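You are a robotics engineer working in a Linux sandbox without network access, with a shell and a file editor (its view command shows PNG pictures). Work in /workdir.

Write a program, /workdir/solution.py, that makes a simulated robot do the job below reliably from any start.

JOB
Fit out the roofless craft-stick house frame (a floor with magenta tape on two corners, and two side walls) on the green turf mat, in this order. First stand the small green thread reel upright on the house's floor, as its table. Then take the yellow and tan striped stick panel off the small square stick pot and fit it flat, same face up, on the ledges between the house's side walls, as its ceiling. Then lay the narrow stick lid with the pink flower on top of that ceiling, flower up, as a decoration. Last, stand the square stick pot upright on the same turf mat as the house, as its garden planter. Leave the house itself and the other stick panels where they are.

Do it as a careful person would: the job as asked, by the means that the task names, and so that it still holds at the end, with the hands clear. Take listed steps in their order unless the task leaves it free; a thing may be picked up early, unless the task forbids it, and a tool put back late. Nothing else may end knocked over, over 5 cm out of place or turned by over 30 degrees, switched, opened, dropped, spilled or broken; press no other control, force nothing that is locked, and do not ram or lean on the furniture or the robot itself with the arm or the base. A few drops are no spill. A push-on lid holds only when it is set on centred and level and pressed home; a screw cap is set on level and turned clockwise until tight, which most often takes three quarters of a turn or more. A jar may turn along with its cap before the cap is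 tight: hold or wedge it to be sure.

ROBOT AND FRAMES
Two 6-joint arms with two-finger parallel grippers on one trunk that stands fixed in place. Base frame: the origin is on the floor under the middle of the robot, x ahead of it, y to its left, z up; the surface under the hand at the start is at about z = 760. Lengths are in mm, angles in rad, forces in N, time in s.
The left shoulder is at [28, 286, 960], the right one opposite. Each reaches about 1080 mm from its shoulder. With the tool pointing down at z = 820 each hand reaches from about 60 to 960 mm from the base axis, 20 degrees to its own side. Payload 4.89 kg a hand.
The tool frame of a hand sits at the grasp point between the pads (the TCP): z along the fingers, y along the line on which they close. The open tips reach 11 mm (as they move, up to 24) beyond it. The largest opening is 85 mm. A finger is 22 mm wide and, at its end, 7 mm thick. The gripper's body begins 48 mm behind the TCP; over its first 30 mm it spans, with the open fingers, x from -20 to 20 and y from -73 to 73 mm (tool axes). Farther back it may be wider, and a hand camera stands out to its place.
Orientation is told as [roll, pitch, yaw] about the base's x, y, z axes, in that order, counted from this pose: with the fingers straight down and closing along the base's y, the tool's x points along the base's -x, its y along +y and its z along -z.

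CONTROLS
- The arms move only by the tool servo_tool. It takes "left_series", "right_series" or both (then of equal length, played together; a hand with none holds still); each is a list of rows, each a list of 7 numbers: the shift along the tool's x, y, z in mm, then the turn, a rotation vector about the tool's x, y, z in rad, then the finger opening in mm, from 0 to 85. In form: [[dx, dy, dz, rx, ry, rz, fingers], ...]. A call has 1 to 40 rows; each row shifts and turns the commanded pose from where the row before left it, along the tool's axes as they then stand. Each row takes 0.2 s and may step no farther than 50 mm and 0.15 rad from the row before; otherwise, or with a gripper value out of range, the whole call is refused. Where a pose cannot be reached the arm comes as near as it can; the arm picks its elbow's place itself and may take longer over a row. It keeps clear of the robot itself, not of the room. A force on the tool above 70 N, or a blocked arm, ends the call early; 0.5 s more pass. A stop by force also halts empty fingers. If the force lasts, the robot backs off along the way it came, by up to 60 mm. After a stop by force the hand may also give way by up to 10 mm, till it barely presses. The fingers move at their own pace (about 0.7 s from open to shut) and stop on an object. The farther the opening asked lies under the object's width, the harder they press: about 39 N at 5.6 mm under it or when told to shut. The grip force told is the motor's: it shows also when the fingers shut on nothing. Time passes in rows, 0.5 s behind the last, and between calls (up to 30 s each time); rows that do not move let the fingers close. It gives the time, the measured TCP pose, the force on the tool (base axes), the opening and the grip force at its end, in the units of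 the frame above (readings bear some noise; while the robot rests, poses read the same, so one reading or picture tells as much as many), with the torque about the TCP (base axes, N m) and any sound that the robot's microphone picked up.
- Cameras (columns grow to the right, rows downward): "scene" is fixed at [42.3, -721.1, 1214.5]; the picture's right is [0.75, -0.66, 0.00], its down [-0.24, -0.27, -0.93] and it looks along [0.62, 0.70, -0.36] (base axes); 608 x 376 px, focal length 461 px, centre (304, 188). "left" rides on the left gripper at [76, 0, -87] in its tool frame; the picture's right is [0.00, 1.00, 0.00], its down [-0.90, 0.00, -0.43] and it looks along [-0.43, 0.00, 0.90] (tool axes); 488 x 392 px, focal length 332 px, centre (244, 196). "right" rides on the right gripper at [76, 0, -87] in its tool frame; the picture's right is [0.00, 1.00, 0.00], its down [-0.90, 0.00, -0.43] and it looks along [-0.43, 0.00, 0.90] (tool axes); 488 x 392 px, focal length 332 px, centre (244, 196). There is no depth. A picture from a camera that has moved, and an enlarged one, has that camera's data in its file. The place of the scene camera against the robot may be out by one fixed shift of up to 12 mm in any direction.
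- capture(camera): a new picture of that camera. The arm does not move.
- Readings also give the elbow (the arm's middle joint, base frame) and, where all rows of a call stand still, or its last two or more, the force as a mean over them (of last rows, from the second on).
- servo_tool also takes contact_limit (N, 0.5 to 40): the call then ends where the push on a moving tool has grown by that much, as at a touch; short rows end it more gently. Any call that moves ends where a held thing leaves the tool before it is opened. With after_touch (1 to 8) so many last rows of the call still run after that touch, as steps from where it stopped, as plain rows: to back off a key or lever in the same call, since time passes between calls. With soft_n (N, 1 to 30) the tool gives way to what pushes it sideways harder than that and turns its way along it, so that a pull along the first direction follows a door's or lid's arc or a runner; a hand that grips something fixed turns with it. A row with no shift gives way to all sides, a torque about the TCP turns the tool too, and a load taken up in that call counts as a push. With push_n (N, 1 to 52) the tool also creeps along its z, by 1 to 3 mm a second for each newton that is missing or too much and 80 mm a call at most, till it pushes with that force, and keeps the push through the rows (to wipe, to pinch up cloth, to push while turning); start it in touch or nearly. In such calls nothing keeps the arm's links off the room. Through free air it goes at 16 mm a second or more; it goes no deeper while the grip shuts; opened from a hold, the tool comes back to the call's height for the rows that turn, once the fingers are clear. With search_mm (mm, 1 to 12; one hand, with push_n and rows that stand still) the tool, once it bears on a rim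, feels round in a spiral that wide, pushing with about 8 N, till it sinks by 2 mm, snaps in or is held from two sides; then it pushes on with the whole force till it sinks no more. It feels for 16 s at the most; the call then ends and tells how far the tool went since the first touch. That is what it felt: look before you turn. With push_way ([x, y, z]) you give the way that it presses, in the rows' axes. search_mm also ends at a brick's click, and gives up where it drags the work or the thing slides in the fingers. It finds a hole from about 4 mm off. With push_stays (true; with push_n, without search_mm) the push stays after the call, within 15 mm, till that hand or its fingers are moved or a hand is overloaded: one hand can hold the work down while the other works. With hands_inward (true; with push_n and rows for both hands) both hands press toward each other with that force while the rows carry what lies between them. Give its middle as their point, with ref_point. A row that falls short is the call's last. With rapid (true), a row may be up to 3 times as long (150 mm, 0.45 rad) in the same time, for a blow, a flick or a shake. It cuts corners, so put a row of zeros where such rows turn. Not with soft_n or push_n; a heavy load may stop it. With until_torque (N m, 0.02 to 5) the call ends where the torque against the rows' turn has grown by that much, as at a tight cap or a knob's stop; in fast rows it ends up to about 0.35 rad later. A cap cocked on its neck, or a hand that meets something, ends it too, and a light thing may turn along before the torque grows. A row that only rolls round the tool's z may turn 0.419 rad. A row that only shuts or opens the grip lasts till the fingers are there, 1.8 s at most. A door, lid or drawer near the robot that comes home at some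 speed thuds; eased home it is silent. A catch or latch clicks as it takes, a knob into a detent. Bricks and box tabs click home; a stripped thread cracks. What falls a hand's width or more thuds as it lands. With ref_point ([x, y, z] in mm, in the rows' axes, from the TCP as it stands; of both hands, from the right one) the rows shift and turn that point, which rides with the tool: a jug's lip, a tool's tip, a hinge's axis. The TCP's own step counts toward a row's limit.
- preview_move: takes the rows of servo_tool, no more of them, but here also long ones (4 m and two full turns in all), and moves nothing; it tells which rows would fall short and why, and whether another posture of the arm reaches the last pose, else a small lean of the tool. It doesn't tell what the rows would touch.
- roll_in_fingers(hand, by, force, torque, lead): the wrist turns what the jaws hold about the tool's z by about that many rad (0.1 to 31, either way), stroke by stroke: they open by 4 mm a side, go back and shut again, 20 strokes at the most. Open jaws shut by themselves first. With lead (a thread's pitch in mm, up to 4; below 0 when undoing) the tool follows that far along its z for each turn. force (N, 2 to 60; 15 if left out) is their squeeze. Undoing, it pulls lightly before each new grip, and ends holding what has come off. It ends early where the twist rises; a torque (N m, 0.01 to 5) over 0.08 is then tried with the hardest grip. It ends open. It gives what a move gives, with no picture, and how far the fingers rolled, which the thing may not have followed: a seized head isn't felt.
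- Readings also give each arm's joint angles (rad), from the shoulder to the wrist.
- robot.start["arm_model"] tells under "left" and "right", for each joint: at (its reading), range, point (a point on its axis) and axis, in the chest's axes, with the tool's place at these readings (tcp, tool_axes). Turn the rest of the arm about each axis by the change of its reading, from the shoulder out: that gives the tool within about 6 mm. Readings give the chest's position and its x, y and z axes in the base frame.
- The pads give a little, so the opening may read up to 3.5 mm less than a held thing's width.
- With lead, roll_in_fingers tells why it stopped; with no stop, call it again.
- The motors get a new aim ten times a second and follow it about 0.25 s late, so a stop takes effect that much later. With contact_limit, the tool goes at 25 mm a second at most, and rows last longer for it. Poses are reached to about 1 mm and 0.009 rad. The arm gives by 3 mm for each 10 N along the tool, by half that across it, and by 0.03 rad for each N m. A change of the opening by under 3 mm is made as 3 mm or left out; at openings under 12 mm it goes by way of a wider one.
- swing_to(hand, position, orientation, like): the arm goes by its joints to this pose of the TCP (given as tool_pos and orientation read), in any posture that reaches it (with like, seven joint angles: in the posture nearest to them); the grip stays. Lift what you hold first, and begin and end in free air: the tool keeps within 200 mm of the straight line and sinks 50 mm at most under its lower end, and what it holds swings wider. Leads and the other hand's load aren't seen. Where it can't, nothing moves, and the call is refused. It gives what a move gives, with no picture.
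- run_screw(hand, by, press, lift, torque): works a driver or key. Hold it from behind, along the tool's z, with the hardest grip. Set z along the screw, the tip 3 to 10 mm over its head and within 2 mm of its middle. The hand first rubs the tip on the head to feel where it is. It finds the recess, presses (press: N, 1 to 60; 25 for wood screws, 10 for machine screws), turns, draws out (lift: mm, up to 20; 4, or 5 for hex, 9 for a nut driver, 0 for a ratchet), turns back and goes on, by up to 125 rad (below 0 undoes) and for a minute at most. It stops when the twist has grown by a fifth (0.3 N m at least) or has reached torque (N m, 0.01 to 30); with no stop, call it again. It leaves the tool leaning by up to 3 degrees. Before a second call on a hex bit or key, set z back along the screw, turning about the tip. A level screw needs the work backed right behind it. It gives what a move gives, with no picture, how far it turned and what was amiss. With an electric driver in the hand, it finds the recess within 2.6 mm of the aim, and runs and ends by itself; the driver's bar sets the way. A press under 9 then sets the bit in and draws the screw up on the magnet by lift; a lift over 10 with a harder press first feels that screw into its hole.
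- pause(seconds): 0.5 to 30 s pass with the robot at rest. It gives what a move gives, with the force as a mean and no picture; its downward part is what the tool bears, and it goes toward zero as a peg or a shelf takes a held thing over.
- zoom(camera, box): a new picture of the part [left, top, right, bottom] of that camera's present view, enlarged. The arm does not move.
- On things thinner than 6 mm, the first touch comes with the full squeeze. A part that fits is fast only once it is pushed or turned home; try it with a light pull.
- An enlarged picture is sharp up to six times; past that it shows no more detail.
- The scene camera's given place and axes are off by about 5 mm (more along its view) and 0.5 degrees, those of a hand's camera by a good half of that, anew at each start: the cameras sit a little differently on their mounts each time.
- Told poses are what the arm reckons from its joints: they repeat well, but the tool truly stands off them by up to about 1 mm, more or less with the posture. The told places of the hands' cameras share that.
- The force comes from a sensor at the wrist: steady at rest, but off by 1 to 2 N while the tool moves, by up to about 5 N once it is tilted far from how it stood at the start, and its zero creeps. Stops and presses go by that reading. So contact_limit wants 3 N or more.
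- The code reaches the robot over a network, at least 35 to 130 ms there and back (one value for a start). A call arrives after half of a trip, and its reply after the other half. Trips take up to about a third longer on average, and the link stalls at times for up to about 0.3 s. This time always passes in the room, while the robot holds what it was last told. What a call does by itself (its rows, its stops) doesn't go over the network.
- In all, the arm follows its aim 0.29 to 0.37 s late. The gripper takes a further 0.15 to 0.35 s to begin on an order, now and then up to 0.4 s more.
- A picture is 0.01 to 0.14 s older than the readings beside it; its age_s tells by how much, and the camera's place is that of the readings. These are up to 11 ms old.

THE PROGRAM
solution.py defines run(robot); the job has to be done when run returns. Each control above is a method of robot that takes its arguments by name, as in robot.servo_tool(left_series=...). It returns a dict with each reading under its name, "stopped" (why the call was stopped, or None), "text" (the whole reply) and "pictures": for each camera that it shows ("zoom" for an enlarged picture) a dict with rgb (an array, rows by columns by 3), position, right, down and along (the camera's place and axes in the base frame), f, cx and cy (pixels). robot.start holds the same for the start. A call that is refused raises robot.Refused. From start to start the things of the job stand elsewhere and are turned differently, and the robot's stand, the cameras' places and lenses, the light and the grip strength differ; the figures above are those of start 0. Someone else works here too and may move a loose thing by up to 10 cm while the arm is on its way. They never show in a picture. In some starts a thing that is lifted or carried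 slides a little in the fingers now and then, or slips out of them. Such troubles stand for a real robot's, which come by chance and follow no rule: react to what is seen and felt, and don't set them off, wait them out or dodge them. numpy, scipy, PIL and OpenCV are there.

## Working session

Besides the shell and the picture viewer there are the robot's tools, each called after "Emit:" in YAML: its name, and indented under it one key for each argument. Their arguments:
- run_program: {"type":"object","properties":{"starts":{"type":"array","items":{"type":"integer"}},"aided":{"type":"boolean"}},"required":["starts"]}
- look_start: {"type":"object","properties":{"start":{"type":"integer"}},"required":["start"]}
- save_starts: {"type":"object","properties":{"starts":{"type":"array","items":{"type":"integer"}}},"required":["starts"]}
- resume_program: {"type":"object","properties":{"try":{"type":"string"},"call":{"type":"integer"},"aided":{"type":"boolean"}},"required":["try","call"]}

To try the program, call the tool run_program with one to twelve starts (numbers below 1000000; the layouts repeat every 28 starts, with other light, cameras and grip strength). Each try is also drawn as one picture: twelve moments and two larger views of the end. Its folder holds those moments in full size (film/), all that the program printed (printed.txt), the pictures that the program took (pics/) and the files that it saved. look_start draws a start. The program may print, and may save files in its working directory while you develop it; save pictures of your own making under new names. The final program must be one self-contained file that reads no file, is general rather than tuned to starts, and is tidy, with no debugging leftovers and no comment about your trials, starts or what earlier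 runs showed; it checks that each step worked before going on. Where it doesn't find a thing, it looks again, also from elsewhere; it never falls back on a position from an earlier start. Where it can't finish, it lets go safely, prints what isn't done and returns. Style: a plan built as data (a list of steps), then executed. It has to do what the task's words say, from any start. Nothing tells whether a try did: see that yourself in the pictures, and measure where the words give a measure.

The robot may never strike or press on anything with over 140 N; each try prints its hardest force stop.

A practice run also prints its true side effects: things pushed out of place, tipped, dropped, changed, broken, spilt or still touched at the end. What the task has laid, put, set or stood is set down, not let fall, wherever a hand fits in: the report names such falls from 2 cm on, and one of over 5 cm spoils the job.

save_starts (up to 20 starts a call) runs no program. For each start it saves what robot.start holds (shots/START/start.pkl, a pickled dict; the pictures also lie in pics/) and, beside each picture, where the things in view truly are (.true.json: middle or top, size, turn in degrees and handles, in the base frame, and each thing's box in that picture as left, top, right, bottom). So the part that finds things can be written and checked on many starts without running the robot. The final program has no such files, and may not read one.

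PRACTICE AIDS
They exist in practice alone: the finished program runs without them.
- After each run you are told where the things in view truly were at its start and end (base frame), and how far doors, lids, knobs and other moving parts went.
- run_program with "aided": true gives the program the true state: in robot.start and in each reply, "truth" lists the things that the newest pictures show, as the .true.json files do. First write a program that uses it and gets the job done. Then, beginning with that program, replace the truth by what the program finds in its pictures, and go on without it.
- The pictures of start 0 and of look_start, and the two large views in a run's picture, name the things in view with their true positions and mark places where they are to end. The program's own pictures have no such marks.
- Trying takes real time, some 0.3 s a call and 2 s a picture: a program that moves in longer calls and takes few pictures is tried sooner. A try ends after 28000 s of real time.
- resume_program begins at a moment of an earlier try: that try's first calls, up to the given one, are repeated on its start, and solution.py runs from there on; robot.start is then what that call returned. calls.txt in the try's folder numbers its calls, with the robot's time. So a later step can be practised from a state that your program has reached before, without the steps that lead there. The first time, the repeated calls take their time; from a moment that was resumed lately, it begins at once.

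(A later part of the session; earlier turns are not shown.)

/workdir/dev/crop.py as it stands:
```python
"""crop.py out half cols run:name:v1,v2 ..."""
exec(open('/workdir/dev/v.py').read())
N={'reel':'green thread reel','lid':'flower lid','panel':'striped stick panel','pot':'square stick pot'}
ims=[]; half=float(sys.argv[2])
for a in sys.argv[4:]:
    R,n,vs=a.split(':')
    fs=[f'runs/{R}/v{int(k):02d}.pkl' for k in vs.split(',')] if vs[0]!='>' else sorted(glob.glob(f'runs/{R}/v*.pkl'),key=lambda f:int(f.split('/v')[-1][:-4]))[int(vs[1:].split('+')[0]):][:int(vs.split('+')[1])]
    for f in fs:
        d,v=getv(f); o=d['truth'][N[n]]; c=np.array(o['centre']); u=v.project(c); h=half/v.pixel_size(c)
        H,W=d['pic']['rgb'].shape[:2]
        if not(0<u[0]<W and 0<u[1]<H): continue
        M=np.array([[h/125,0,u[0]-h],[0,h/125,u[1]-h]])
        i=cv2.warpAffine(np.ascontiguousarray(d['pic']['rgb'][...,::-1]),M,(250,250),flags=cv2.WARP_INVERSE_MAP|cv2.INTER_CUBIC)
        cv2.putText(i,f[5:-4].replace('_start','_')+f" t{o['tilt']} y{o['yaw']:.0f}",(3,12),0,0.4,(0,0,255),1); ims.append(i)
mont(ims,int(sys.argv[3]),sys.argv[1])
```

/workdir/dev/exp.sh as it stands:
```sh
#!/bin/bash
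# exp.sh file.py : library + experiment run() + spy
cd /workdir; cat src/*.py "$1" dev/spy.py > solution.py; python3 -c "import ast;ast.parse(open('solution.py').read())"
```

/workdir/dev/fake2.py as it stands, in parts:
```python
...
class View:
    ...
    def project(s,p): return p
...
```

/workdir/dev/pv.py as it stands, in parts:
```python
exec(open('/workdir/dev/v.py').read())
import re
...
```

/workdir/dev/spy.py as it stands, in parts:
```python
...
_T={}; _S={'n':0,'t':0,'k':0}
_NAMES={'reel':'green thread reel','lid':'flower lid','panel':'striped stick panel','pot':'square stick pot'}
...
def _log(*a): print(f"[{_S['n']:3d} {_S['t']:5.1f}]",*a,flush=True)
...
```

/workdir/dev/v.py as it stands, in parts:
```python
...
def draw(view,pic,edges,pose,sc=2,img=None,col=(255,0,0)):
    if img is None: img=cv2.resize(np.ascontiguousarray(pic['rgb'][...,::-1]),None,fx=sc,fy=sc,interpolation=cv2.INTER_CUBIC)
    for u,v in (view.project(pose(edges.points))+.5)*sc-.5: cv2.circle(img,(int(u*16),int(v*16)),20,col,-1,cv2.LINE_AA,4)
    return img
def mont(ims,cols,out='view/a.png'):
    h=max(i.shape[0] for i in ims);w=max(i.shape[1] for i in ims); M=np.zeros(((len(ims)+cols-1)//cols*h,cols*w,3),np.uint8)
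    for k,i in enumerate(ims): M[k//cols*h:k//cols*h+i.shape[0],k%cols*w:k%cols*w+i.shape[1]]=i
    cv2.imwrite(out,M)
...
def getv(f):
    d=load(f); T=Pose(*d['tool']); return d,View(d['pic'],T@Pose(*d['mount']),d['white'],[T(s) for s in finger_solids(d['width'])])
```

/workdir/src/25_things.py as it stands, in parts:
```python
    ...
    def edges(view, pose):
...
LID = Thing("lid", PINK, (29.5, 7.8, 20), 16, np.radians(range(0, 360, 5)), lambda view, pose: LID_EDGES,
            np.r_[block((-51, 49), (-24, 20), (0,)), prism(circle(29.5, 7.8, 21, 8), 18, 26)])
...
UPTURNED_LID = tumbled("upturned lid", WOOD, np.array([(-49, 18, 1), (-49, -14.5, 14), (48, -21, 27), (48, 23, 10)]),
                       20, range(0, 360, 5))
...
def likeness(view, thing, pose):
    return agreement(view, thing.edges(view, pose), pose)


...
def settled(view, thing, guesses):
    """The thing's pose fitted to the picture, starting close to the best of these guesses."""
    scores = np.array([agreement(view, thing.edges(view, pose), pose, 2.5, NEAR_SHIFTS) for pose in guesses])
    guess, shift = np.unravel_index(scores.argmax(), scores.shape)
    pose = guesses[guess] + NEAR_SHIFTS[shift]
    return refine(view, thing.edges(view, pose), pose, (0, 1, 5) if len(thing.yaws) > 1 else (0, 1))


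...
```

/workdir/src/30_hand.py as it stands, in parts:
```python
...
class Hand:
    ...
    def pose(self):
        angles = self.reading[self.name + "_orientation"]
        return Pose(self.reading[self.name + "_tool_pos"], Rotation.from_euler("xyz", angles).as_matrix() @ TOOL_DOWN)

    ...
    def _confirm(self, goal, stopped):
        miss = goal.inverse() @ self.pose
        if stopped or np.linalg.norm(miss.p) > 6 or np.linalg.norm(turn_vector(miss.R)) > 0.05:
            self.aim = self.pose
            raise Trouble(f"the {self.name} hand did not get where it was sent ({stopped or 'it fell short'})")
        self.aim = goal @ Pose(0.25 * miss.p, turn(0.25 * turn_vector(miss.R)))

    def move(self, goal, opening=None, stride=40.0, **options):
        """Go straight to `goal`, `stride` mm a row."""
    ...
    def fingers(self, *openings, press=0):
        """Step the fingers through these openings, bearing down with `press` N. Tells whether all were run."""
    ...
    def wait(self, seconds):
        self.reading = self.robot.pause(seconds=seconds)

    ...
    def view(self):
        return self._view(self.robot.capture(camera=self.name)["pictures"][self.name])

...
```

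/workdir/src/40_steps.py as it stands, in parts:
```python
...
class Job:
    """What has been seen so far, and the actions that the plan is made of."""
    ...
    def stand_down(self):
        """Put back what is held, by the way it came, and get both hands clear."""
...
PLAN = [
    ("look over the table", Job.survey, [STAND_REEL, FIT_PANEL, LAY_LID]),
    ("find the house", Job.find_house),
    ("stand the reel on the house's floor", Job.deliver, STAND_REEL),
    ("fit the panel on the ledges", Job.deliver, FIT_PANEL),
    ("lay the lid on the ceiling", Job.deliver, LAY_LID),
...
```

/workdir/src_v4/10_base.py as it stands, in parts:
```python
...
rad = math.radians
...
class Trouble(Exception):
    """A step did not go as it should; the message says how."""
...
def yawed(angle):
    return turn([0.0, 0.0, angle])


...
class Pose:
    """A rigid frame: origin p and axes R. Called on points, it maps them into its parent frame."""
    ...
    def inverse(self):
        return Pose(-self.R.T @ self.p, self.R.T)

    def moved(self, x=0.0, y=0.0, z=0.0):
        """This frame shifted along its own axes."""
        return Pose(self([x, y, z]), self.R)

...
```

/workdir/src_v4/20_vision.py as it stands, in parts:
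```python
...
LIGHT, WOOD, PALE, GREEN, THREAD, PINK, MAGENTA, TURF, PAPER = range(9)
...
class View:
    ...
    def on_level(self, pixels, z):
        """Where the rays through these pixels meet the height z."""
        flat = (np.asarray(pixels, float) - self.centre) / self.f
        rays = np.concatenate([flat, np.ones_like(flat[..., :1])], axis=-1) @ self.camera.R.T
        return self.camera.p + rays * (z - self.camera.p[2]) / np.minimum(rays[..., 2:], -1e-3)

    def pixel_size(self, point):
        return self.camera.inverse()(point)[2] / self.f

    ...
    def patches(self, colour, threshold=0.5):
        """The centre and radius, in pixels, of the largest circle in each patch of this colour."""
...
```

```bash
cd /workdir && cat > dev/x9.py <<'EOF'

# drop things on purpose in the exposed part of their route
DROPS={'reel':0,'lid':5,'pot':2}; _D={'at':None,'rng':None,'bad':0}
ZONES={'lid':[(4,.3,1),(5,.2,1),(6,.05,.6),(6,.05,.6)],'pot':[(3,.5,1),(4,.2,.8),(4,.2,.8)],'reel':[(3,.5,1),(4,.1,.5),(4,.5,.9)]}
_c0=Job.carry
def _carry(job,goal,stride=20.0):
    h,e,trail=job.load; n=e.thing.name
    if DROPS.get(n) and not trail:
        z=ZONES[n][_D['rng'].integers(len(ZONES[n]))]; _D['at']=(z[0],_D['rng'].uniform(*z[1:]))
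    if DROPS.get(n) and len(trail)==_D['at'][0]:
        DROPS[n]-=1; h.move(Pose(h.aim.p+_D['at'][1]*(goal.p-h.aim.p),goal.R),stride=stride)
        at=job.house.inverse()((h.pose@e.grips[0].hold.inverse()).p); h.fingers(h.width+8); job.load=None; h.wait(1); h.move(h.aim.moved(z=-20)); h.view()
        _D['note']=f"{n} from {at}"; raise Trouble('dropped')
    _c0(job,goal,stride)
Job.carry=_carry
_s0=Job.search
def _search(job,e):
    try: return _s0(job,e)
    finally:
        if _D.get('note'):
            o=_T[_NAMES[e.thing.name]]; _log('DROP',_D.pop('note'),'to',job.house.inverse()(o['centre']),'yaw',o['yaw'],'tilt',o['tilt'],'view',_S['k'])
Job.search=_search
def run(robot):
    _D['rng']=np.random.default_rng(int(robot.start['pictures']['scene']['rgb'].sum())); job=Job(robot)
    for says,action,*details in PLAN:
        bad=0
        while bad<3:
            try: action(job,*details); _log('DONE',says); break
            except (Trouble,robot.Refused) as t:
                if str(t)=='dropped': bad=0
                else: bad+=1; _log('TROUBLE',str(t)[:120]); job.failed.append(job.choice)
                with suppress(Trouble,robot.Refused): job.stand_down()
        else: print('Not done',says)
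    job.stand_down()
EOF
bash dev/exp.sh dev/x9.py
```

```text
(no output)
```

Emit:
run_program:
  starts: [0,1,2,3,4,5,7,8]
  aided: true

```text
start 0: the program ran to its end; ended at 519 s after 287 calls; force stops 0; side effects: square pot tipped; box lid was dropped, not set down; flower lid was let fall 6 cm into its place; picture: runs/037_start0/film.png
truly, at the start (base frame, mm): green thread reel middle [475.0, -159.0, 770.0], turned 108.0 degrees; house frame floor top [845.0, -12.0, 857.0], turned -86.0 degrees; striped stick panel middle [552.0, 130.0, 807.0], turned -90.0 degrees; house frame ledges top [845.0, -12.0, 928.0], turned -86.0 degrees; flower lid middle [361.0, -237.0, 773.0], turned 131.0 degrees; top of the striped panel top [552.0, 130.0, 809.0], turned -90.0 degrees; square stick pot middle [551.0, 130.0, 783.0], turned -90.0 degrees; green turf mat middle [828.0, -37.0, 833.0], turned -90.0 degrees; roof panel middle [922.0, -241.0, 895.0], turned -109.0 degrees; white tape liner middle [735.0, -343.0, 832.0], its own corners [[741.0, -319.0, 831.0], [699.0, -392.0, 829.0], [718.0, -377.0, 831.0], [777.0, -305.0, 837.0]], 100% lying open; white tape liner middle [787.0, -268.0, 838.0], its own corners [[787.0, -234.0, 837.0], [770.0, -296.0, 836.0], [792.0, -279.0, 838.0], [793.0, -232.0, 838.0]], 100% lying open; white tape liner middle [771.0, -309.0, 834.0], its own corners [[741.0, -272.0, 834.0], [791.0, -351.0, 830.0], [801.0, -346.0, 833.0], [764.0, -284.0, 839.0]], 100% lying open; craft stick middle [805.0, -252.0, 840.0], turned -168.0 degrees; craft stick middle [802.0, -241.0, 838.0], turned -81.0 degrees; craft stick middle [795.0, -291.0, 831.0], turned -40.0 degrees; craft stick middle [818.0, -263.0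, 838.0], turned -137.0 degrees
truly, at the end (base frame, mm): green thread reel middle [825.0, -14.0, 867.0], turned 167.0 degrees; house frame floor top [845.0, -12.0, 857.0], turned -86.0 degrees; striped stick panel middle [844.0, -12.0, 930.0], turned -86.0 degrees; house frame ledges top [845.0, -12.0, 928.0], turned -86.0 degrees; flower lid middle [708.0, -24.0, 850.0], turned 15.0 degrees; top of the striped panel top [844.0, -12.0, 932.0], turned -86.0 degrees; square stick pot middle [411.0, -27.0, 787.0], turned 3.0 degrees; green turf mat middle [828.0, -37.0, 833.0], turned -90.0 degrees; roof panel middle [922.0, -241.0, 895.0], turned -109.0 degrees; purple tape piece middle [469.0, -701.0, 764.0], turned -95.0 degrees; wood chip middle [610.0, -670.0, 761.0], turned -70.0 degrees; wood chip middle [575.0, -705.0, 761.0], turned -140.0 degrees; purple tape piece middle [471.0, -727.0, 764.0], turned -86.0 degrees; tape board middle [500.0, -740.0, 761.0], turned -90.0 degrees; round jute trivet middle [712.0, -542.0, 763.0], turned -90.0 degrees; purple tape piece middle [468.0, -753.0, 764.0], turned -92.0 degrees
truly, parts that move: bead box lid turns from 0 (shut) to 150 (open) degrees: -0 at the start, -0 to -0 on the way, -0 at the end
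Not done lay the lid on the ceiling
Not done stand the pot on the turf mat

start 1: the program ran to its end; ended at 488 s after 312 calls; force stops 0; side effects: woven panel was pushed out of place; box lid was dropped, not set down; square pot was dropped, not set down; flower lid was let fall 13 cm into its place; square stick pot was let fall 7 cm into its place; picture: runs/037_start1/film.png
truly, at the start (base frame, mm): green thread reel middle [594.0, 3.0, 770.0], turned -73.0 degrees; house frame floor top [895.0, 38.0, 857.0], turned -86.0 degrees; striped stick panel middle [602.0, 180.0, 807.0], turned -90.0 degrees; house frame ledges top [895.0, 38.0, 928.0], turned -86.0 degrees; flower lid middle [481.0, -343.0, 773.0], turned 27.0 degrees; top of the striped panel top [602.0, 180.0, 809.0], turned -90.0 degrees; square stick pot middle [601.0, 180.0, 783.0], turned -90.0 degrees; green turf mat middle [878.0, 13.0, 833.0], turned -90.0 degrees; roof panel middle [972.0, -191.0, 895.0], turned -109.0 degrees; braided stick pot middle [854.0, 393.0, 887.0], turned -90.0 degrees; pen stand with a star middle [759.0, 342.0, 802.0], turned -114.0 degrees; pink-lined stick pot middle [915.0, 373.0, 883.0], turned -90.0 degrees; olive lattice basket middle [890.0, 345.0, 857.0], turned -122.0 degrees; maroon bottle cap middle [600.0, -80.0, 766.0], turned -90.0 degrees; pink tin middle [842.0, 540.0, 830.0], turned -90.0 degrees; small brown stand middle [894.0, 337.0, 797.0], turned -122.0 degrees
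truly, at the end (base frame, mm): green thread reel middle [873.0, 36.0, 867.0], turned -48.0 degrees; house frame floor top [895.0, 38.0, 857.0], turned -86.0 degrees; striped stick panel middle [888.0, 38.0, 930.0], turned -85.0 degrees; house frame ledges top [895.0, 38.0, 928.0], turned -86.0 degrees; flower lid middle [782.0, -45.0, 837.0], turned -86.0 degrees; top of the striped panel top [888.0, 38.0, 932.0], turned -85.0 degrees; square stick pot middle [740.0, 37.0, 783.0], turned 83.0 degrees; green turf mat middle [878.0, 13.0, 833.0], turned -90.0 degrees; roof panel middle [972.0, -191.0, 895.0], turned -109.0 degrees; purple tape piece middle [519.0, -651.0, 764.0], turned -95.0 degrees; purple tape piece middle [521.0, -677.0, 764.0], turned -86.0 degrees; tape board middle [550.0, -690.0, 761.0], turned -90.0 degrees; purple tape piece middle [518.0, -703.0, 764.0], turned -92.0 degrees; wood chip middle [625.0, -655.0, 761.0], turned -140.0 degrees; wood chip middle [660.0, -620.0, 761.0], turned -70.0 degrees; purple tape piece middle [520.0, -729.0, 764.0], turned -83.0 degrees
truly, parts that move: bead box lid turns from 0 (shut) to 150 (open) degrees: -0 at the start, -0 to -0 on the way, -0 at the end
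Not done lay the lid on the ceiling
Not done stand the pot on the turf mat

start 2: the program ran to its end; ended at 650 s after 388 calls; force stops 0; side effects: box lid was dropped, not set down; flower lid was let fall 12 cm into its place; picture: runs/037_start2/film.png
truly, at the start (base frame, mm): green thread reel middle [534.0, 214.0, 770.0], turned -7.0 degrees; house frame floor top [945.0, 38.0, 857.0], turned -86.0 degrees; striped stick panel middle [652.0, 180.0, 807.0], turned -90.0 degrees; house frame ledges top [945.0, 38.0, 928.0], turned -86.0 degrees; flower lid middle [629.0, -315.0, 773.0], turned -160.0 degrees; top of the striped panel top [652.0, 180.0, 809.0], turned -90.0 degrees; square stick pot middle [651.0, 180.0, 783.0], turned -90.0 degrees; green turf mat middle [928.0, 13.0, 833.0], turned -90.0 degrees; roof panel middle [1022.0, -191.0, 895.0], turned -109.0 degrees; maroon bottle cap middle [650.0, -80.0, 766.0], turned -90.0 degrees; pen stand with a star middle [809.0, 342.0, 802.0], turned -114.0 degrees; braided stick pot middle [904.0, 393.0, 887.0], turned -90.0 degrees; white tape liner middle [835.0, -293.0, 832.0], its own corners [[841.0, -269.0, 831.0], [799.0, -342.0, 829.0], [818.0, -327.0, 831.0], [877.0, -255.0, 837.0]], 100% lying open
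truly, at the end (base frame, mm): green thread reel middle [923.0, 38.0, 867.0], turned 18.0 degrees; house frame floor top [945.0, 38.0, 857.0], turned -86.0 degrees; striped stick panel middle [945.0, 38.0, 930.0], turned -85.0 degrees; house frame ledges top [945.0, 38.0, 928.0], turned -86.0 degrees; flower lid middle [832.0, -38.0, 837.0], turned -84.0 degrees; top of the striped panel top [945.0, 38.0, 932.0], turned -85.0 degrees; square stick pot middle [839.0, 130.0, 860.0], turned -176.0 degrees; green turf mat middle [928.0, 13.0, 833.0], turned -90.0 degrees; roof panel middle [1022.0, -191.0, 895.0], turned -109.0 degrees; purple tape piece middle [569.0, -651.0, 764.0], turned -95.0 degrees; purple tape piece middle [571.0, -677.0, 764.0], turned -86.0 degrees; purple tape piece middle [568.0, -703.0, 764.0], turned -92.0 degrees; tape board middle [600.0, -690.0, 761.0], turned -90.0 degrees; purple tape piece middle [570.0, -729.0, 764.0], turned -83.0 degrees; wood chip middle [710.0, -620.0, 761.0], turned -70.0 degrees; wood chip middle [465.0, -775.0, 761.0], turned -30.0 degrees
truly, parts that move: bead box lid turns from 0 (shut) to 150 (open) degrees: -0 at the start, -0 to -0 on the way, -0 at the end
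Not done lay the lid on the ceiling

start 3: the program ran to its end; ended at 477 s after 294 calls; force stops 0; side effects: none; picture: runs/037_start3/film.png
truly, at the start (base frame, mm): green thread reel middle [630.0, -132.0, 770.0], turned 153.0 degrees; house frame floor top [895.0, 38.0, 857.0], turned -86.0 degrees; striped stick panel middle [602.0, 180.0, 807.0], turned -90.0 degrees; house frame ledges top [895.0, 38.0, 928.0], turned -86.0 degrees; flower lid middle [446.0, -347.0, 773.0], turned -130.0 degrees; top of the striped panel top [602.0, 180.0, 809.0], turned -90.0 degrees; square stick pot middle [601.0, 180.0, 783.0], turned -90.0 degrees; green turf mat middle [878.0, 13.0, 833.0], turned -90.0 degrees; roof panel middle [972.0, -191.0, 895.0], turned -109.0 degrees; white tape liner middle [785.0, -293.0, 832.0], its own corners [[791.0, -269.0, 831.0], [749.0, -342.0, 829.0], [768.0, -327.0, 831.0], [827.0, -255.0, 837.0]], 100% lying open; white tape liner middle [821.0, -259.0, 834.0], its own corners [[791.0, -222.0, 834.0], [841.0, -301.0, 830.0], [851.0, -296.0, 833.0], [815.0, -234.0, 839.0]], 100% lying open; white tape liner middle [837.0, -218.0, 838.0], its own corners [[837.0, -184.0, 837.0], [820.0, -246.0, 836.0], [842.0, -229.0, 838.0], [843.0, -182.0, 838.0]], 100% lying open; craft stick middle [845.0, -241.0, 831.0], turned -40.0 degrees; white tape liner middle [838.0, -294.0, 831.0], its own corners [[834.0, -286.0, 831.0], [816.0, -312.0, 831.0], [865.0, -292.0, 832.0], [866.0, -282.0, 830.0]], 100% lying open; bead box lid middle [856.0, -331.0, 857.0], turned to -0.0 degrees (shut 0.0, open 150.0); craft stick middle [855.0, -202.0, 840.0], turned -168.0 degrees
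truly, at the end (base frame, mm): green thread reel middle [874.0, 37.0, 867.0], turned -153.0 degrees; house frame floor top [895.0, 38.0, 857.0], turned -86.0 degrees; striped stick panel middle [896.0, 37.0, 930.0], turned -85.0 degrees; house frame ledges top [895.0, 38.0, 928.0], turned -86.0 degrees; flower lid middle [896.0, 37.0, 945.0], turned 14.0 degrees; top of the striped panel top [896.0, 37.0, 932.0], turned -85.0 degrees; square stick pot middle [788.0, 129.0, 860.0], turned -175.0 degrees; green turf mat middle [878.0, 13.0, 833.0], turned -90.0 degrees; roof panel middle [972.0, -191.0, 895.0], turned -109.0 degrees; purple tape piece middle [519.0, -651.0, 764.0], turned -95.0 degrees; purple tape piece middle [521.0, -677.0, 764.0], turned -86.0 degrees; tape board middle [550.0, -690.0, 761.0], turned -90.0 degrees; purple tape piece middle [518.0, -703.0, 764.0], turned -92.0 degrees; wood chip middle [625.0, -655.0, 761.0], turned -140.0 degrees; wood chip middle [660.0, -620.0, 761.0], turned -70.0 degrees; purple tape piece middle [520.0, -729.0, 764.0], turned -83.0 degrees
truly, parts that move: bead box lid turns from 0 (shut) to 150 (open) degrees: -0 at the start, -0 to -0 on the way, -0 at the end

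start 4: the program ran to its end; ended at 538 s after 331 calls; force stops 0; side effects: woven panel was pushed out of place; picture: runs/037_start4/film.png
truly, at the start (base frame, mm): green thread reel middle [446.0, 259.0, 770.0], turned 94.0 degrees; house frame floor top [845.0, 88.0, 857.0], turned -85.0 degrees; striped stick panel middle [552.0, 230.0, 807.0], turned -90.0 degrees; house frame ledges top [845.0, 88.0, 928.0], turned -85.0 degrees; flower lid middle [427.0, -227.0, 773.0], turned 162.0 degrees; top of the striped panel top [552.0, 230.0, 809.0], turned -90.0 degrees; square stick pot middle [551.0, 230.0, 783.0], turned -90.0 degrees; green turf mat middle [828.0, 63.0, 833.0], turned -90.0 degrees; roof panel middle [922.0, -141.0, 895.0], turned -109.0 degrees; pen stand with a star middle [709.0, 392.0, 802.0], turned -114.0 degrees; braided stick pot middle [803.0, 443.0, 887.0], turned -90.0 degrees; olive lattice basket middle [840.0, 395.0, 857.0], turned -122.0 degrees; skewer panel middle [847.0, 207.0, 840.0], turned -83.0 degrees; pink-lined stick pot middle [864.0, 423.0, 883.0], turned -90.0 degrees; maroon bottle cap middle [550.0, -30.0, 766.0], turned -90.0 degrees; wood chip middle [710.0, 30.0, 838.0], turned -115.0 degrees
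truly, at the end (base frame, mm): green thread reel middle [823.0, 87.0, 867.0], turned 88.0 degrees; house frame floor top [845.0, 88.0, 857.0], turned -86.0 degrees; striped stick panel middle [844.0, 88.0, 930.0], turned -85.0 degrees; house frame ledges top [845.0, 88.0, 928.0], turned -86.0 degrees; flower lid middle [845.0, 85.0, 945.0], turned 14.0 degrees; top of the striped panel top [844.0, 88.0, 932.0], turned -85.0 degrees; square stick pot middle [739.0, 179.0, 860.0], turned -176.0 degrees; green turf mat middle [828.0, 63.0, 833.0], turned -90.0 degrees; roof panel middle [922.0, -141.0, 895.0], turned -109.0 degrees; purple tape piece middle [469.0, -601.0, 764.0], turned -95.0 degrees; purple tape piece middle [471.0, -627.0, 764.0], turned -86.0 degrees; tape board middle [500.0, -640.0, 761.0], turned -90.0 degrees; wood chip middle [575.0, -605.0, 761.0], turned -140.0 degrees; purple tape piece middle [468.0, -653.0, 764.0], turned -92.0 degrees; wood chip middle [610.0, -570.0, 761.0], turned -70.0 degrees; purple tape piece middle [470.0, -679.0, 764.0], turned -83.0 degrees
truly, parts that move: bead box lid turns from 0 (shut) to 150 (open) degrees: -0 at the start, -0 to -0 on the way, -0 at the end

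start 5: the program ran to its end; ended at 660 s after 401 calls; force stops 0; side effects: square pot is still touched; box lid was dropped, not set down; flower lid was let fall 8 cm into its place; picture: runs/037_start5/film.png
truly, at the start (base frame, mm): green thread reel middle [570.0, -88.0, 770.0], turned 56.0 degrees; house frame floor top [945.0, 38.0, 857.0], turned -86.0 degrees; striped stick panel middle [652.0, 180.0, 807.0], turned -90.0 degrees; house frame ledges top [945.0, 38.0, 928.0], turned -86.0 degrees; flower lid middle [552.0, -316.0, 773.0], turned 92.0 degrees; top of the striped panel top [652.0, 180.0, 809.0], turned -90.0 degrees; square stick pot middle [651.0, 180.0, 783.0], turned -90.0 degrees; green turf mat middle [928.0, 13.0, 833.0], turned -90.0 degrees; roof panel middle [1022.0, -191.0, 895.0], turned -109.0 degrees; maroon bottle cap middle [650.0, -80.0, 766.0], turned -90.0 degrees; white tape liner middle [835.0, -293.0, 832.0], its own corners [[841.0, -269.0, 831.0], [799.0, -342.0, 829.0], [818.0, -327.0, 831.0], [877.0, -255.0, 837.0]], 100% lying open
truly, at the end (base frame, mm): green thread reel middle [921.0, 38.0, 867.0], turned 102.0 degrees; house frame floor top [945.0, 38.0, 857.0], turned -85.0 degrees; striped stick panel middle [947.0, 37.0, 930.0], turned -85.0 degrees; house frame ledges top [945.0, 38.0, 928.0], turned -85.0 degrees; flower lid middle [858.0, 2.0, 888.0], turned -21.0 degrees; top of the striped panel top [947.0, 37.0, 932.0], turned -85.0 degrees; square stick pot middle [519.0, -40.0, 788.0], turned 21.0 degrees; green turf mat middle [928.0, 13.0, 833.0], turned -90.0 degrees; roof panel middle [1022.0, -191.0, 895.0], turned -109.0 degrees; maroon bottle cap middle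 [650.0, -80.0, 766.0], turned -90.0 degrees; wood chip middle [810.0, -20.0, 838.0], turned -115.0 degrees; wood chip middle [900.0, -60.0, 838.0], turned -15.0 degrees; craft stick middle [910.0, -114.0, 841.0], turned -132.0 degrees; white tape liner middle [835.0, -293.0, 832.0], its own corners [[841.0, -269.0, 831.0], [799.0, -342.0, 829.0], [818.0, -327.0, 831.0], [877.0, -255.0, 837.0]], 100% lying open; white tape liner middle [887.0, -218.0, 838.0], its own corners [[886.0, -184.0, 837.0], [870.0, -246.0, 836.0], [892.0, -229.0, 838.0], [893.0, -182.0, 838.0]], 100% lying open; craft stick middle [902.0, -191.0, 838.0], turned -81.0 degrees
truly, parts that move: bead box lid turns from 0 (shut) to 150 (open) degrees: -0 at the start, -0 to -0 on the way, -0 at the end
EXC Refused('85.1 is not a number from 0 to 85')
Not done lay the lid on the ceiling
Not done stand the pot on the turf mat

start 7: the program ran to its end; ended at 693 s after 420 calls; force stops 0; side effects: woven panel was pushed out of place; box lid was dropped, not set down; flower lid was let fall 12 cm into its place; picture: runs/037_start7/film.png
truly, at the start (base frame, mm): green thread reel middle [412.0, -101.0, 770.0], turned -96.0 degrees; house frame floor top [895.0, 38.0, 857.0], turned -86.0 degrees; striped stick panel middle [602.0, 180.0, 807.0], turned -90.0 degrees; house frame ledges top [895.0, 38.0, 928.0], turned -86.0 degrees; flower lid middle [615.0, -239.0, 773.0], turned 28.0 degrees; top of the striped panel top [602.0, 180.0, 809.0], turned -90.0 degrees; square stick pot middle [601.0, 180.0, 783.0], turned -90.0 degrees; green turf mat middle [878.0, 13.0, 833.0], turned -90.0 degrees; roof panel middle [972.0, -191.0, 895.0], turned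 -109.0 degrees; maroon bottle cap middle [600.0, -80.0, 766.0], turned -90.0 degrees; white tape liner middle [785.0, -293.0, 832.0], its own corners [[791.0, -269.0, 831.0], [749.0, -342.0, 829.0], [768.0, -327.0, 831.0], [827.0, -255.0, 837.0]], 100% lying open; white tape liner middle [821.0, -259.0, 834.0], its own corners [[791.0, -222.0, 834.0], [841.0, -301.0, 830.0], [851.0, -296.0, 833.0], [815.0, -234.0, 839.0]], 100% lying open; pen stand with a star middle [759.0, 342.0, 802.0], turned -114.0 degrees; white tape liner middle [837.0, -218.0, 838.0], its own corners [[837.0, -184.0, 837.0], [820.0, -246.0, 836.0], [842.0, -229.0, 838.0], [843.0, -182.0, 838.0]], 100% lying open; white tape liner middle [838.0, -294.0, 831.0], its own corners [[834.0, -286.0, 831.0], [816.0, -312.0, 831.0], [865.0, -292.0, 832.0], [866.0, -282.0, 830.0]], 100% lying open; craft stick middle [845.0, -241.0, 831.0], turned -40.0 degrees
truly, at the end (base frame, mm): green thread reel middle [865.0, 36.0, 867.0], turned 8.0 degrees; house frame floor top [885.0, 44.0, 857.0], turned -77.0 degrees; striped stick panel middle [887.0, 45.0, 930.0], turned -76.0 degrees; house frame ledges top [885.0, 44.0, 928.0], turned -77.0 degrees; flower lid middle [798.0, -27.0, 837.0], turned -105.0 degrees; top of the striped panel top [887.0, 45.0, 932.0], turned -76.0 degrees; square stick pot middle [793.0, 129.0, 860.0], turned -93.0 degrees; green turf mat middle [877.0, 13.0, 833.0], turned -90.0 degrees; roof panel middle [972.0, -191.0, 895.0], turned -109.0 degrees; purple tape piece middle [519.0, -651.0, 764.0], turned -95.0 degrees; purple tape piece middle [521.0, -677.0, 764.0], turned -86.0 degrees; tape board middle [550.0, -690.0, 761.0], turned -90.0 degrees; purple tape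 piece middle [518.0, -703.0, 764.0], turned -92.0 degrees; wood chip middle [625.0, -655.0, 761.0], turned -140.0 degrees; wood chip middle [660.0, -620.0, 761.0], turned -70.0 degrees; purple tape piece middle [520.0, -729.0, 764.0], turned -83.0 degrees
truly, parts that move: bead box lid turns from 0 (shut) to 150 (open) degrees: -0 at the start, -0 to -0 on the way, -0 at the end
Not done lay the lid on the ceiling

start 8: the program ran to its end; ended at 640 s after 394 calls; force stops 0; side effects: square pot tipped; square pot was dropped, not set down; box lid was dropped, not set down; flower lid was let fall 13 cm into its place; square stick pot was let fall 7 cm into its place; picture: runs/037_start8/film.png
truly, at the start (base frame, mm): green thread reel middle [453.0, 46.0, 770.0], turned -178.0 degrees; house frame floor top [845.0, 38.0, 857.0], turned -86.0 degrees; striped stick panel middle [552.0, 180.0, 807.0], turned -90.0 degrees; house frame ledges top [845.0, 38.0, 928.0], turned -86.0 degrees; flower lid middle [535.0, -340.0, 773.0], turned 37.0 degrees; top of the striped panel top [552.0, 180.0, 809.0], turned -90.0 degrees; square stick pot middle [551.0, 180.0, 783.0], turned -90.0 degrees; green turf mat middle [828.0, 13.0, 833.0], turned -90.0 degrees; roof panel middle [922.0, -191.0, 895.0], turned -109.0 degrees; wood chip middle [710.0, -20.0, 838.0], turned -115.0 degrees; maroon bottle cap middle [550.0, -80.0, 766.0], turned -90.0 degrees; white tape liner middle [735.0, -293.0, 832.0], its own corners [[741.0, -269.0, 831.0], [699.0, -342.0, 829.0], [718.0, -327.0, 831.0], [777.0, -255.0, 837.0]], 100% lying open; white tape liner middle [787.0, -218.0, 838.0], its own corners [[787.0, -184.0, 837.0], [770.0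, -246.0, 836.0], [792.0, -229.0, 838.0], [793.0, -182.0, 838.0]], 100% lying open; white tape liner middle [771.0, -259.0, 834.0], its own corners [[741.0, -222.0, 834.0], [791.0, -301.0, 830.0], [801.0, -296.0, 833.0], [765.0, -234.0, 839.0]], 100% lying open; craft stick middle [802.0, -191.0, 838.0], turned -81.0 degrees; craft stick middle [810.0, -114.0, 841.0], turned -132.0 degrees
truly, at the end (base frame, mm): green thread reel middle [823.0, 36.0, 867.0], turned -111.0 degrees; house frame floor top [845.0, 38.0, 857.0], turned -86.0 degrees; striped stick panel middle [845.0, 37.0, 930.0], turned -85.0 degrees; house frame ledges top [845.0, 38.0, 928.0], turned -86.0 degrees; flower lid middle [719.0, -13.0, 839.0], turned -140.0 degrees; top of the striped panel top [845.0, 37.0, 932.0], turned -85.0 degrees; square stick pot middle [652.0, 113.0, 797.0], turned -110.0 degrees; green turf mat middle [828.0, 13.0, 833.0], turned -90.0 degrees; roof panel middle [922.0, -191.0, 895.0], turned -109.0 degrees; purple tape piece middle [469.0, -651.0, 764.0], turned -95.0 degrees; purple tape piece middle [471.0, -677.0, 764.0], turned -86.0 degrees; wood chip middle [610.0, -620.0, 761.0], turned -70.0 degrees; wood chip middle [575.0, -655.0, 761.0], turned -140.0 degrees; tape board middle [500.0, -690.0, 761.0], turned -90.0 degrees; purple tape piece middle [468.0, -703.0, 764.0], turned -92.0 degrees; purple tape piece middle [470.0, -729.0, 764.0], turned -83.0 degrees
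truly, parts that move: bead box lid turns from 0 (shut) to 150 (open) degrees: -0 at the start, -0 to -0 on the way, -0 at the end
Not done lay the lid on the ceiling
Not done stand the pot on the turf mat
```

```bash
cd /workdir && for s in 0 1 2 3 4 5 7 8; do echo == $s; grep -E "DROP|TROUBLE|DONE lay|DONE stand the pot| search " runs/037_start$s/log.txt | sed -E 's/ +/ /g; s/\. / /g; s/^\[ ?([0-9]+) [0-9.]+\]/\1/; s/(search [a-z ]+) \[.*/\1/; s/TROUBLE the/!/; s/did not get where it was sent//' | cut -c1-125 | awk '{k=$2 $3 $4 $5 $6; if(k!=p || $2=="DROP") print; p=k}'; done
```

```text
== 0
25 ! left hand  (stopped in row 3 (left hand): the held thing left the tool; the commanded p
45 search reel
131 DROP lid from [-130.4 0.9 35.3] to [-136.5 -1.6 -11 ] yaw 15.0 tilt 0 view 37
131 ! lid is not to be seen
149 search upturned lid
154 ! upturned lid is no longer where it was seen
171 ! lid is not to be seen
188 search pot
203 ! left hand  (stopped in row 4 (left hand): the held thing left the tool; the commanded p
220 search tipped pot
253 ! right hand  (stopped in row 13 (right hand): the held thing left the tool; the commande
276 search tipped pot
283 ! right hand  (stopped in row 8 (right hand): the force on the tool changed by as much as
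== 1
105 DROP lid from [-85.4 0.5 102.2] to [-119.8 -71.4 -21.5] yaw -82.0 tilt 157 view 31
105 ! lid is not to be seen
164 search pot
200 DROP pot from [-155.7 100.2 0.4] to [-324 165.3 -75.5] yaw -139.0 tilt 0 view 66
200 search pot
236 DROP pot from [-155.8 100 -0.4] to [-152.5 11.4 -75.5] yaw 83.0 tilt 0 view 77
236 search pot
245 ! left hand  (stopped in row 4 (left hand): the force on the tool changed by as much as w
262 search pot
271 ! left hand  (stopped in row 4 (left hand): the force on the tool changed by as much as w
288 search pot
309 ! left hand  (stopped in row 4 (left hand): the force on the tool changed by as much as w
== 2
108 DROP lid from [-82.4 0.1 108.2] to [-118.1 -67.2 -21.2] yaw -84.0 tilt 157 view 31
108 ! lid is not to be seen
172 search pot
207 DROP pot from [-220 101 -9.4] to [-286.8 120.7 -75.2] yaw -64.0 tilt 0 view 67
207 search pot
243 DROP pot from [-221.3 101 -30.6] to [-221.4 149.6 -71.2] yaw -10.0 tilt 90 view 78
243 search tipped pot
298 search upturned pot
364 search pot
387 DONE stand the pot on the turf mat
== 3
95 DROP lid from [-130.1 0.2 88.7] to [-149.7 5.8 -8.7] yaw 12.0 tilt 0 view 28
95 search lid
114 DONE lay the lid on the ceiling
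129 search pot
165 DROP pot from [-221 99.9 -33.3] to [-232.6 95 -75.7] yaw -8.0 tilt 0 view 49
165 search pot
201 DROP pot from [-166.3 100.3 -0.9] to [-298.1 91.5 -75.7] yaw -136.0 tilt 180 view 60
201 search upturned pot
269 search pot
293 DONE stand the pot on the turf mat
== 4
105 DROP lid from [-66.3 -0.9 100.5] to [-257.2 -45.2 -78.3] yaw 34.0 tilt 7 view 32
105 search lid
149 DROP lid from [-160.5 -0.2 91.2] to [-153.3 -2.6 -7.3] yaw -15.0 tilt 0 view 46
149 search lid
168 DONE lay the lid on the ceiling
183 search pot
219 DROP pot from [-194.7 91.6 0 ] to [-202.3 96.8 -74.3] yaw 12.0 tilt 0 view 67
219 search pot
255 DROP pot from [-157.4 92 0 ] to [-209.4 11 -68.3] yaw -116.0 tilt 90 view 78
255 search tipped pot
306 search pot
330 DONE stand the pot on the turf mat
== 5
107 DROP lid from [-103.3 0 107.9] to [-91.5 -29.9 29.2] yaw -21.0 tilt 69 view 31
107 ! lid is not to be seen
166 search pot
202 DROP pot from [-196.1 90.9 0.4] to [-282.2 65.3 -69.8] yaw -67.0 tilt 90 view 66
202 search tipped pot
240 ! tipped pot does not stay in one place
257 search tipped pot
308 search pot
345 DROP pot from [-178.2 99.8 -0.8] to [-300.2 138.1 -71.8] yaw 2.0 tilt 175 view 103
345 search upturned pot
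395 TROUBLE 85.1 is not a number from 0 to 85
== 7
24 ! reel is no longer where it was seen
43 search reel
139 DROP lid from [-85.6 0.5 101.6] to [-103.4 -58.2 -19.7] yaw -103.0 tilt 157 view 41
139 ! lid is not to be seen
167 search upturned lid
171 ! right hand  (it fell short)
195 ! lid is not to be seen
210 search pot
246 DROP pot from [-139.9 101.7 0 ] to [-198.7 -21.2 -67.7] yaw -98.0 tilt 90 view 78
246 search tipped pot
292 ! tipped pot does not stay in one place
309 search tipped pot
360 search pot
396 DROP pot from [-219.4 104.4 -7.6] to [-181.1 69.7 -73.7] yaw -104.0 tilt 0 view 122
396 search pot
419 DONE stand the pot on the turf mat
== 8
28 ! left hand  (stopped in row 6 (left hand): the held thing left the tool; the commanded p
58 search reel
155 DROP lid from [-74.7 0 101.4] to [-129.9 -39.3 -18.6] yaw -140.0 tilt 154 view 45
155 ! lid is not to be seen
228 search pot
264 DROP pot from [-154.3 100 -0 ] to [-186.3 91.8 -60.6] yaw -110.0 tilt 90 view 82
264 search upturned pot
295 ! upturned pot does not stay in one place
312 search upturned pot
343 ! upturned pot does not stay in one place
360 search upturned pot
391 ! upturned pot does not stay in one place
```

```bash
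cd /workdir && python dev/crop.py view/a.png 110 4 037_start0:lid:37 037_start1:lid:31 037_start2:lid:31 037_start5:lid:31 037_start7:lid:41 037_start8:lid:45 037_start3:lid:27,28; cat dev/v.py; grep -E "^\[1[3-7]" runs/037_start7/log.txt | grep -v overview | cut -c1-200 | sed -n 8,30p
```

```text
import glob,pickle,sys,time,os
for f in sorted(glob.glob('/workdir/src/[123]*.py')): exec(open(f).read())
np.set_printoptions(precision=2,suppress=True,linewidth=200)
def load(f): return pickle.load(open(f,'rb'))
RUNS=['runs/010_start0']+[f'runs/012_start{n}' for n in range(1,7)]
def white_of(pic):
    a=pic['rgb'].reshape(-1,3).astype(float); return np.median(a[a.sum(1)>np.median(a.sum(1))],0)
def draw(view,pic,edges,pose,sc=2,img=None,col=(255,0,0)):
    if img is None: img=cv2.resize(np.ascontiguousarray(pic['rgb'][...,::-1]),None,fx=sc,fy=sc,interpolation=cv2.INTER_CUBIC)
    for u,v in (view.project(pose(edges.points))+.5)*sc-.5: cv2.circle(img,(int(u*16),int(v*16)),20,col,-1,cv2.LINE_AA,4)
    return img
def mont(ims,cols,out='view/a.png'):
    h=max(i.shape[0] for i in ims);w=max(i.shape[1] for i in ims); M=np.zeros(((len(ims)+cols-1)//cols*h,cols*w,3),np.uint8)
    for k,i in enumerate(ims): M[k//cols*h:k//cols*h+i.shape[0],k%cols*w:k%cols*w+i.shape[1]]=i
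    cv2.imwrite(out,M)
_cal={}
def cal(R):
    if R not in _cal:
        W={load(f)['hand']:white_of(load(f)['pic']) for f in glob.glob(R+'/0[12]_over.pkl')}; M={}
        for h,pats in(('left',['_pot','pot_pre']),('right',['lid_near','lid_pre'])):
            best=None
            for f in sum((glob.glob(R+'/*'+p+'.pkl') for p in pats),[]):
                d=load(f); v=View(d["pic"],CAMERA_MOUNT,W[h]); m=mount_from_fingers(v,d["width"])[1]
                if m is None: continue
                s=agreement(v,finger_edges(d['width']),CAMERA_MOUNT@m.inverse())
                if best is None or s>best[0]: best=(s,m)
            M[h]=best[1]
        _cal[R]=W,M
    return _cal[R]
def get(R,pat,k='pic',i=-1,hide=True):
    W,M=cal(R); d=load(sorted(glob.glob(R+'/*'+pat+'.pkl'))[i]); T=Pose(*d['tool'])
    return d,View(d[k],T@M[d['hand']],W[d['hand']],[T(s) for s in finger_solids(d['width'])] if hide else ())
def tpose(d,name,dy=0):
    o=d['truth'][name]; return Pose(o.get('centre',o.get('top')),yawed(rad(o['yaw']+dy)))
def rect(view,pic,pose,half,sc,z=0):
    """x up, y to the left"""
    a=(np.arange(int(2*half*sc))+.5)/sc-half; X,Y=np.meshgrid(-a,-a,indexing='ij')
    px=view.project(pose(np.stack([X,Y,0*X+z],-1))).astype(np.float32)
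    return cv2.remap(np.ascontiguousarray(pic['rgb'][...,::-1]),px[...,0],px[...,1],cv2.INTER_CUBIC).astype(np.float32)
def ticks(img,half,sc,step=10):
    img=np.clip(img,0,255).astype(np.uint8)
    for x in np.arange(-(half//step)*step,half,step):
        for y in np.arange(-(half//step)*step,half,step):
            cv2.drawMarker(img,(int((half-y)*sc),int((half-x)*sc)),(255,0,0) if x and y else (0,0,255),cv2.MARKER_CROSS,5)
    return img
def true_pose(d,thing):
    if thing is REEL: return Pose(tpose(d,'green thread reel').p-[0,0,10])
    if thing is LID: return tpose(d,'flower lid')@Pose([0,3.1,-13],yawed(rad(-6.3)))
    if thing is PANEL: return tpose(d,'striped stick panel',90)+[0,0,2]
    if thing is POT: return tpose(d,'square stick pot',90)@Pose([-1.1,3.1,-23])
    return Pose(tpose(d,'house frame floor').p,yawed(rad(4.5)))
def getv(f):
    d=load(f); T=Pose(*d['tool']); return d,View(d['pic'],T@Pose(*d['mount']),d['white'],[T(s) for s in finger_solids(d['width'])])
[151 261.9] in_place False
[163 280.0] v49 upturned lid [0.53] [594.7 198.7 760. ] 88 true [797.0, -28.0, 837.0] -103.0 tilt 157
[163 280.0] v50 upturned lid [0.55] [801.7 -28.5 836.7] -99 true [797.0, -28.0, 837.0] -103.0 tilt 157
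[167 290.0] v51 upturned lid [0.62] [799.5 -24.4 836.7] -98 true [797.0, -28.0, 837.0] -103.0 tilt 157
[167 290.0] search upturned lid [799.5 -24.4 836.7] -98 true [797.0, -28.0, 837.0] -103.0 tilt 157
[167 290.0] choose right -98 [7] crowd 741.7 goal [500. -20. 760.] house err [ 0.2  0.6 -0.3] 0.3 tilt None
[170 296.9] v52 upturned lid [0.64, None] [801.5 -28.6 836.7] -99 true [797.0, -28.0, 837.0] -103.0 tilt 157
[170 296.9] v52 upturned lid [0.64] [801.5 -28.6 836.7] -99 true [797.0, -28.0, 837.0] -103.0 tilt 157
[171 300.0] TROUBLE the right hand did not get where it was sent (it fell short)
[176 315.9] v53 lid [0.0, None] NONE
[178 318.6] v54 lid [0.0, None] NONE
```

View /workdir/view/a.png

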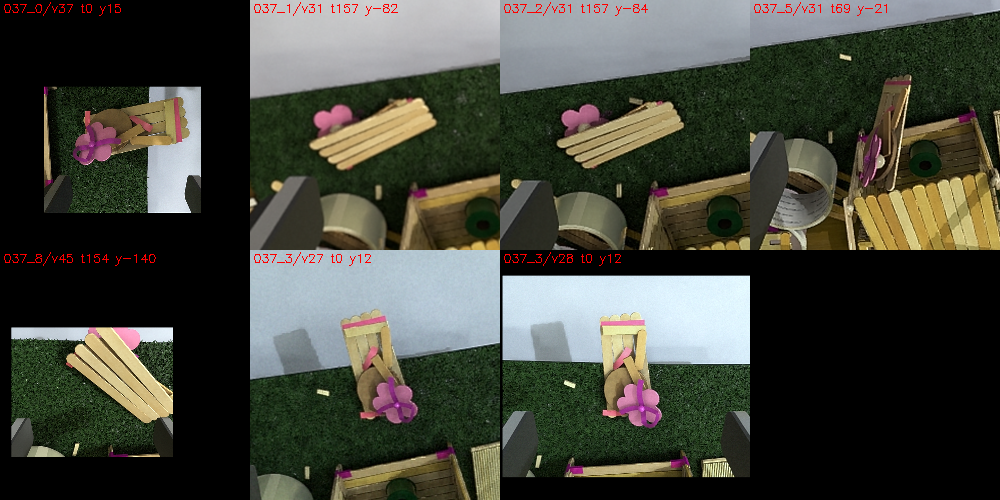

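```bash
cd /workdir && grep -E "^\[1[1-5]" runs/037_start0/log.txt | grep -v overview | cut -c1-170 | sed -n 1,18p; cat > dev/w1.py <<'EOF'
exec(open('/workdir/dev/v.py').read())
ims=[]
for R,k,th in (('037_start0',36,LID),('037_start0',37,LID),('037_start1',31,UPTURNED_LID),('037_start2',31,UPTURNED_LID),('037_start8',44,UPTURNED_LID),('037_start8',45,UPTURNED_LID)):
    d,v=getv(f'runs/{R}/v{k:02d}.pkl'); o=d['truth']['flower lid']; c=np.array(o['centre'])
    g=Pose([c[0],c[1],837],yawed(rad(o['yaw']+(-6.3 if th is LID else 6)))); p=settled(v,th,[g])
    near=[(np.round(v.on_level(ce,837+th.key[2])-c)[:2],round(r*v.pixel_size(c),1)) for ce,r in v.patches(th.colour) if r*v.pixel_size(c)>5]
    print(R,k,round(likeness(v,th,p),2),p.p-g.p,near[:5])
    u=v.project(c); h=90/v.pixel_size(c); M=np.array([[h/100,0,u[0]-h],[0,h/100,u[1]-h]])
    w=lambda a:cv2.warpAffine(np.ascontiguousarray(a),M,(200,200),flags=cv2.WARP_INVERSE_MAP|cv2.INTER_CUBIC)
    ims+=[w(draw(v,d['pic'],th.edges(v,p),p,1)),w(np.uint8(255*np.nan_to_num(np.dstack([v.maps[PINK],v.maps[WOOD],v.maps[WOOD]]),nan=.3)))]
mont(ims,6)
EOF
python dev/w1.py
```

```text
[110 190.2] fingers True 48.5
[111 191.7] wait ('reel', [825.0, -14.0, 867.0], 167.0, 0) ('lid', [708.0, -24.0, 850.0], 15.0, 0) ('panel', [844.0, -12.0, 930.0], -86.0, 0) ('pot', [551.0, 130.0, 783.0
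[120 211.0] swing left [ 500.  540. 1080.]
[127 220.4] v32 lid [0.11, 0.66] [738.1  -2.3 760. ] 7 err [ 30.9  18.7 -77. ] -2.0 tilt 0
[127 220.4] v32 upturned lid [0.51, 0.52, 0.46] [740.6  -3.9 760. ] -178 true [708.0, -24.0, 850.0] 15.0 tilt 0
[127 220.4] v35 lid [0.26, 0.55] [735.4 -46.7 760. ] 5 err [ 28.2 -25.7 -77. ] -3.8 tilt 0
[127 220.4] v35 upturned lid [0.44, 0.54] [769.2 211.3 760. ] -78 true [708.0, -24.0, 850.0] 15.0 tilt 0
[127 220.4] v36 lid [0.64] [705.  -21.1 841. ] 9 err [-2.2 -0.1  4. ] 0.6 tilt 0
[131 231.5] DROP lid from [-130.4    0.9   35.3] to [-136.5   -1.6  -11. ] yaw 15.0 tilt 0 view 37
[131 231.5] TROUBLE the lid is not to be seen
[145 254.2] v38 lid [0.1, 0.64] [738.   -2.4 760. ] 6 err [ 30.8  18.6 -77. ] -2.3 tilt 0
[145 254.2] v38 upturned lid [0.46, 0.53, 0.29] [740.2  -4.  760. ] -178 true [708.0, -24.0, 850.0] 15.0 tilt 0
[145 254.2] v41 lid [0.25, 0.55] [735.4 -46.9 760. ] 5 err [ 28.2 -25.9 -77. ] -4.1 tilt 0
[145 254.2] v41 upturned lid [0.39, 0.43, 0.56] [768.6 211.1 760. ] -77 true [708.0, -24.0, 850.0] 15.0 tilt 0
[145 254.2] v42 lid [0.63] [705.1 -21.3 841. ] 9 err [-2.1 -0.3  4. ] 0.3 tilt 0
[149 267.0] v43 upturned lid [0.5] [708.5 -43.7 760. ] 11 true [708.0, -24.0, 850.0] 15.0 tilt 0
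[149 267.0] search upturned lid [708.5 -43.7 760. ] 11 true [708.0, -24.0, 850.0] 15.0 tilt 0
[149 267.0] choose left 11 [4] crowd 210.6 goal [440. -40. 760.] house err [-1.   0.1  4. ] -0.1 tilt None
037_start0 36 0.62 [-1.84  2.29  0.  ] [(array([-149.,  -73.]), np.float64(15.1)), (array([25., 15.]), np.float64(14.9)), (array([77., 57.]), np.float64(5.1))]
037_start0 37 0.79 [-0.68  2.44  0.  ] [(array([26., 17.]), np.float64(12.5))]
037_start1 31 0.52 [4.18 0.43 0.  ] [(array([-47., 278.]), np.float64(9.0)), (array([ 72., 274.]), np.float64(31.9)), (array([-9., 28.]), np.float64(19.5)), (array([  20., -148.]), np.float64(20.7)), (array([164.,  76.]), np.float64(72.8))]
037_start2 31 0.56 [ 3.42 -1.67  0.  ] [(array([-50., 275.]), np.float64(12.0)), (array([ 82., 270.]), np.float64(36.9)), (array([-7., 23.]), np.float64(18.5)), (array([  18., -158.]), np.float64(21.1)), (array([162.,  63.]), np.float64(71.8))]
037_start8 44 0.52 [7.21 0.2  0.  ] [(array([-37., 246.]), np.float64(8.5)), (array([ 87., 242.]), np.float64(31.1)), (array([-18., -25.]), np.float64(17.1)), (array([  33., -180.]), np.float64(20.6)), (array([177.,  45.]), np.float64(72.0))]
037_start8 45 0.78 [ 2.   -1.33  0.  ] [(array([-15., -18.]), np.float64(21.8))]
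```

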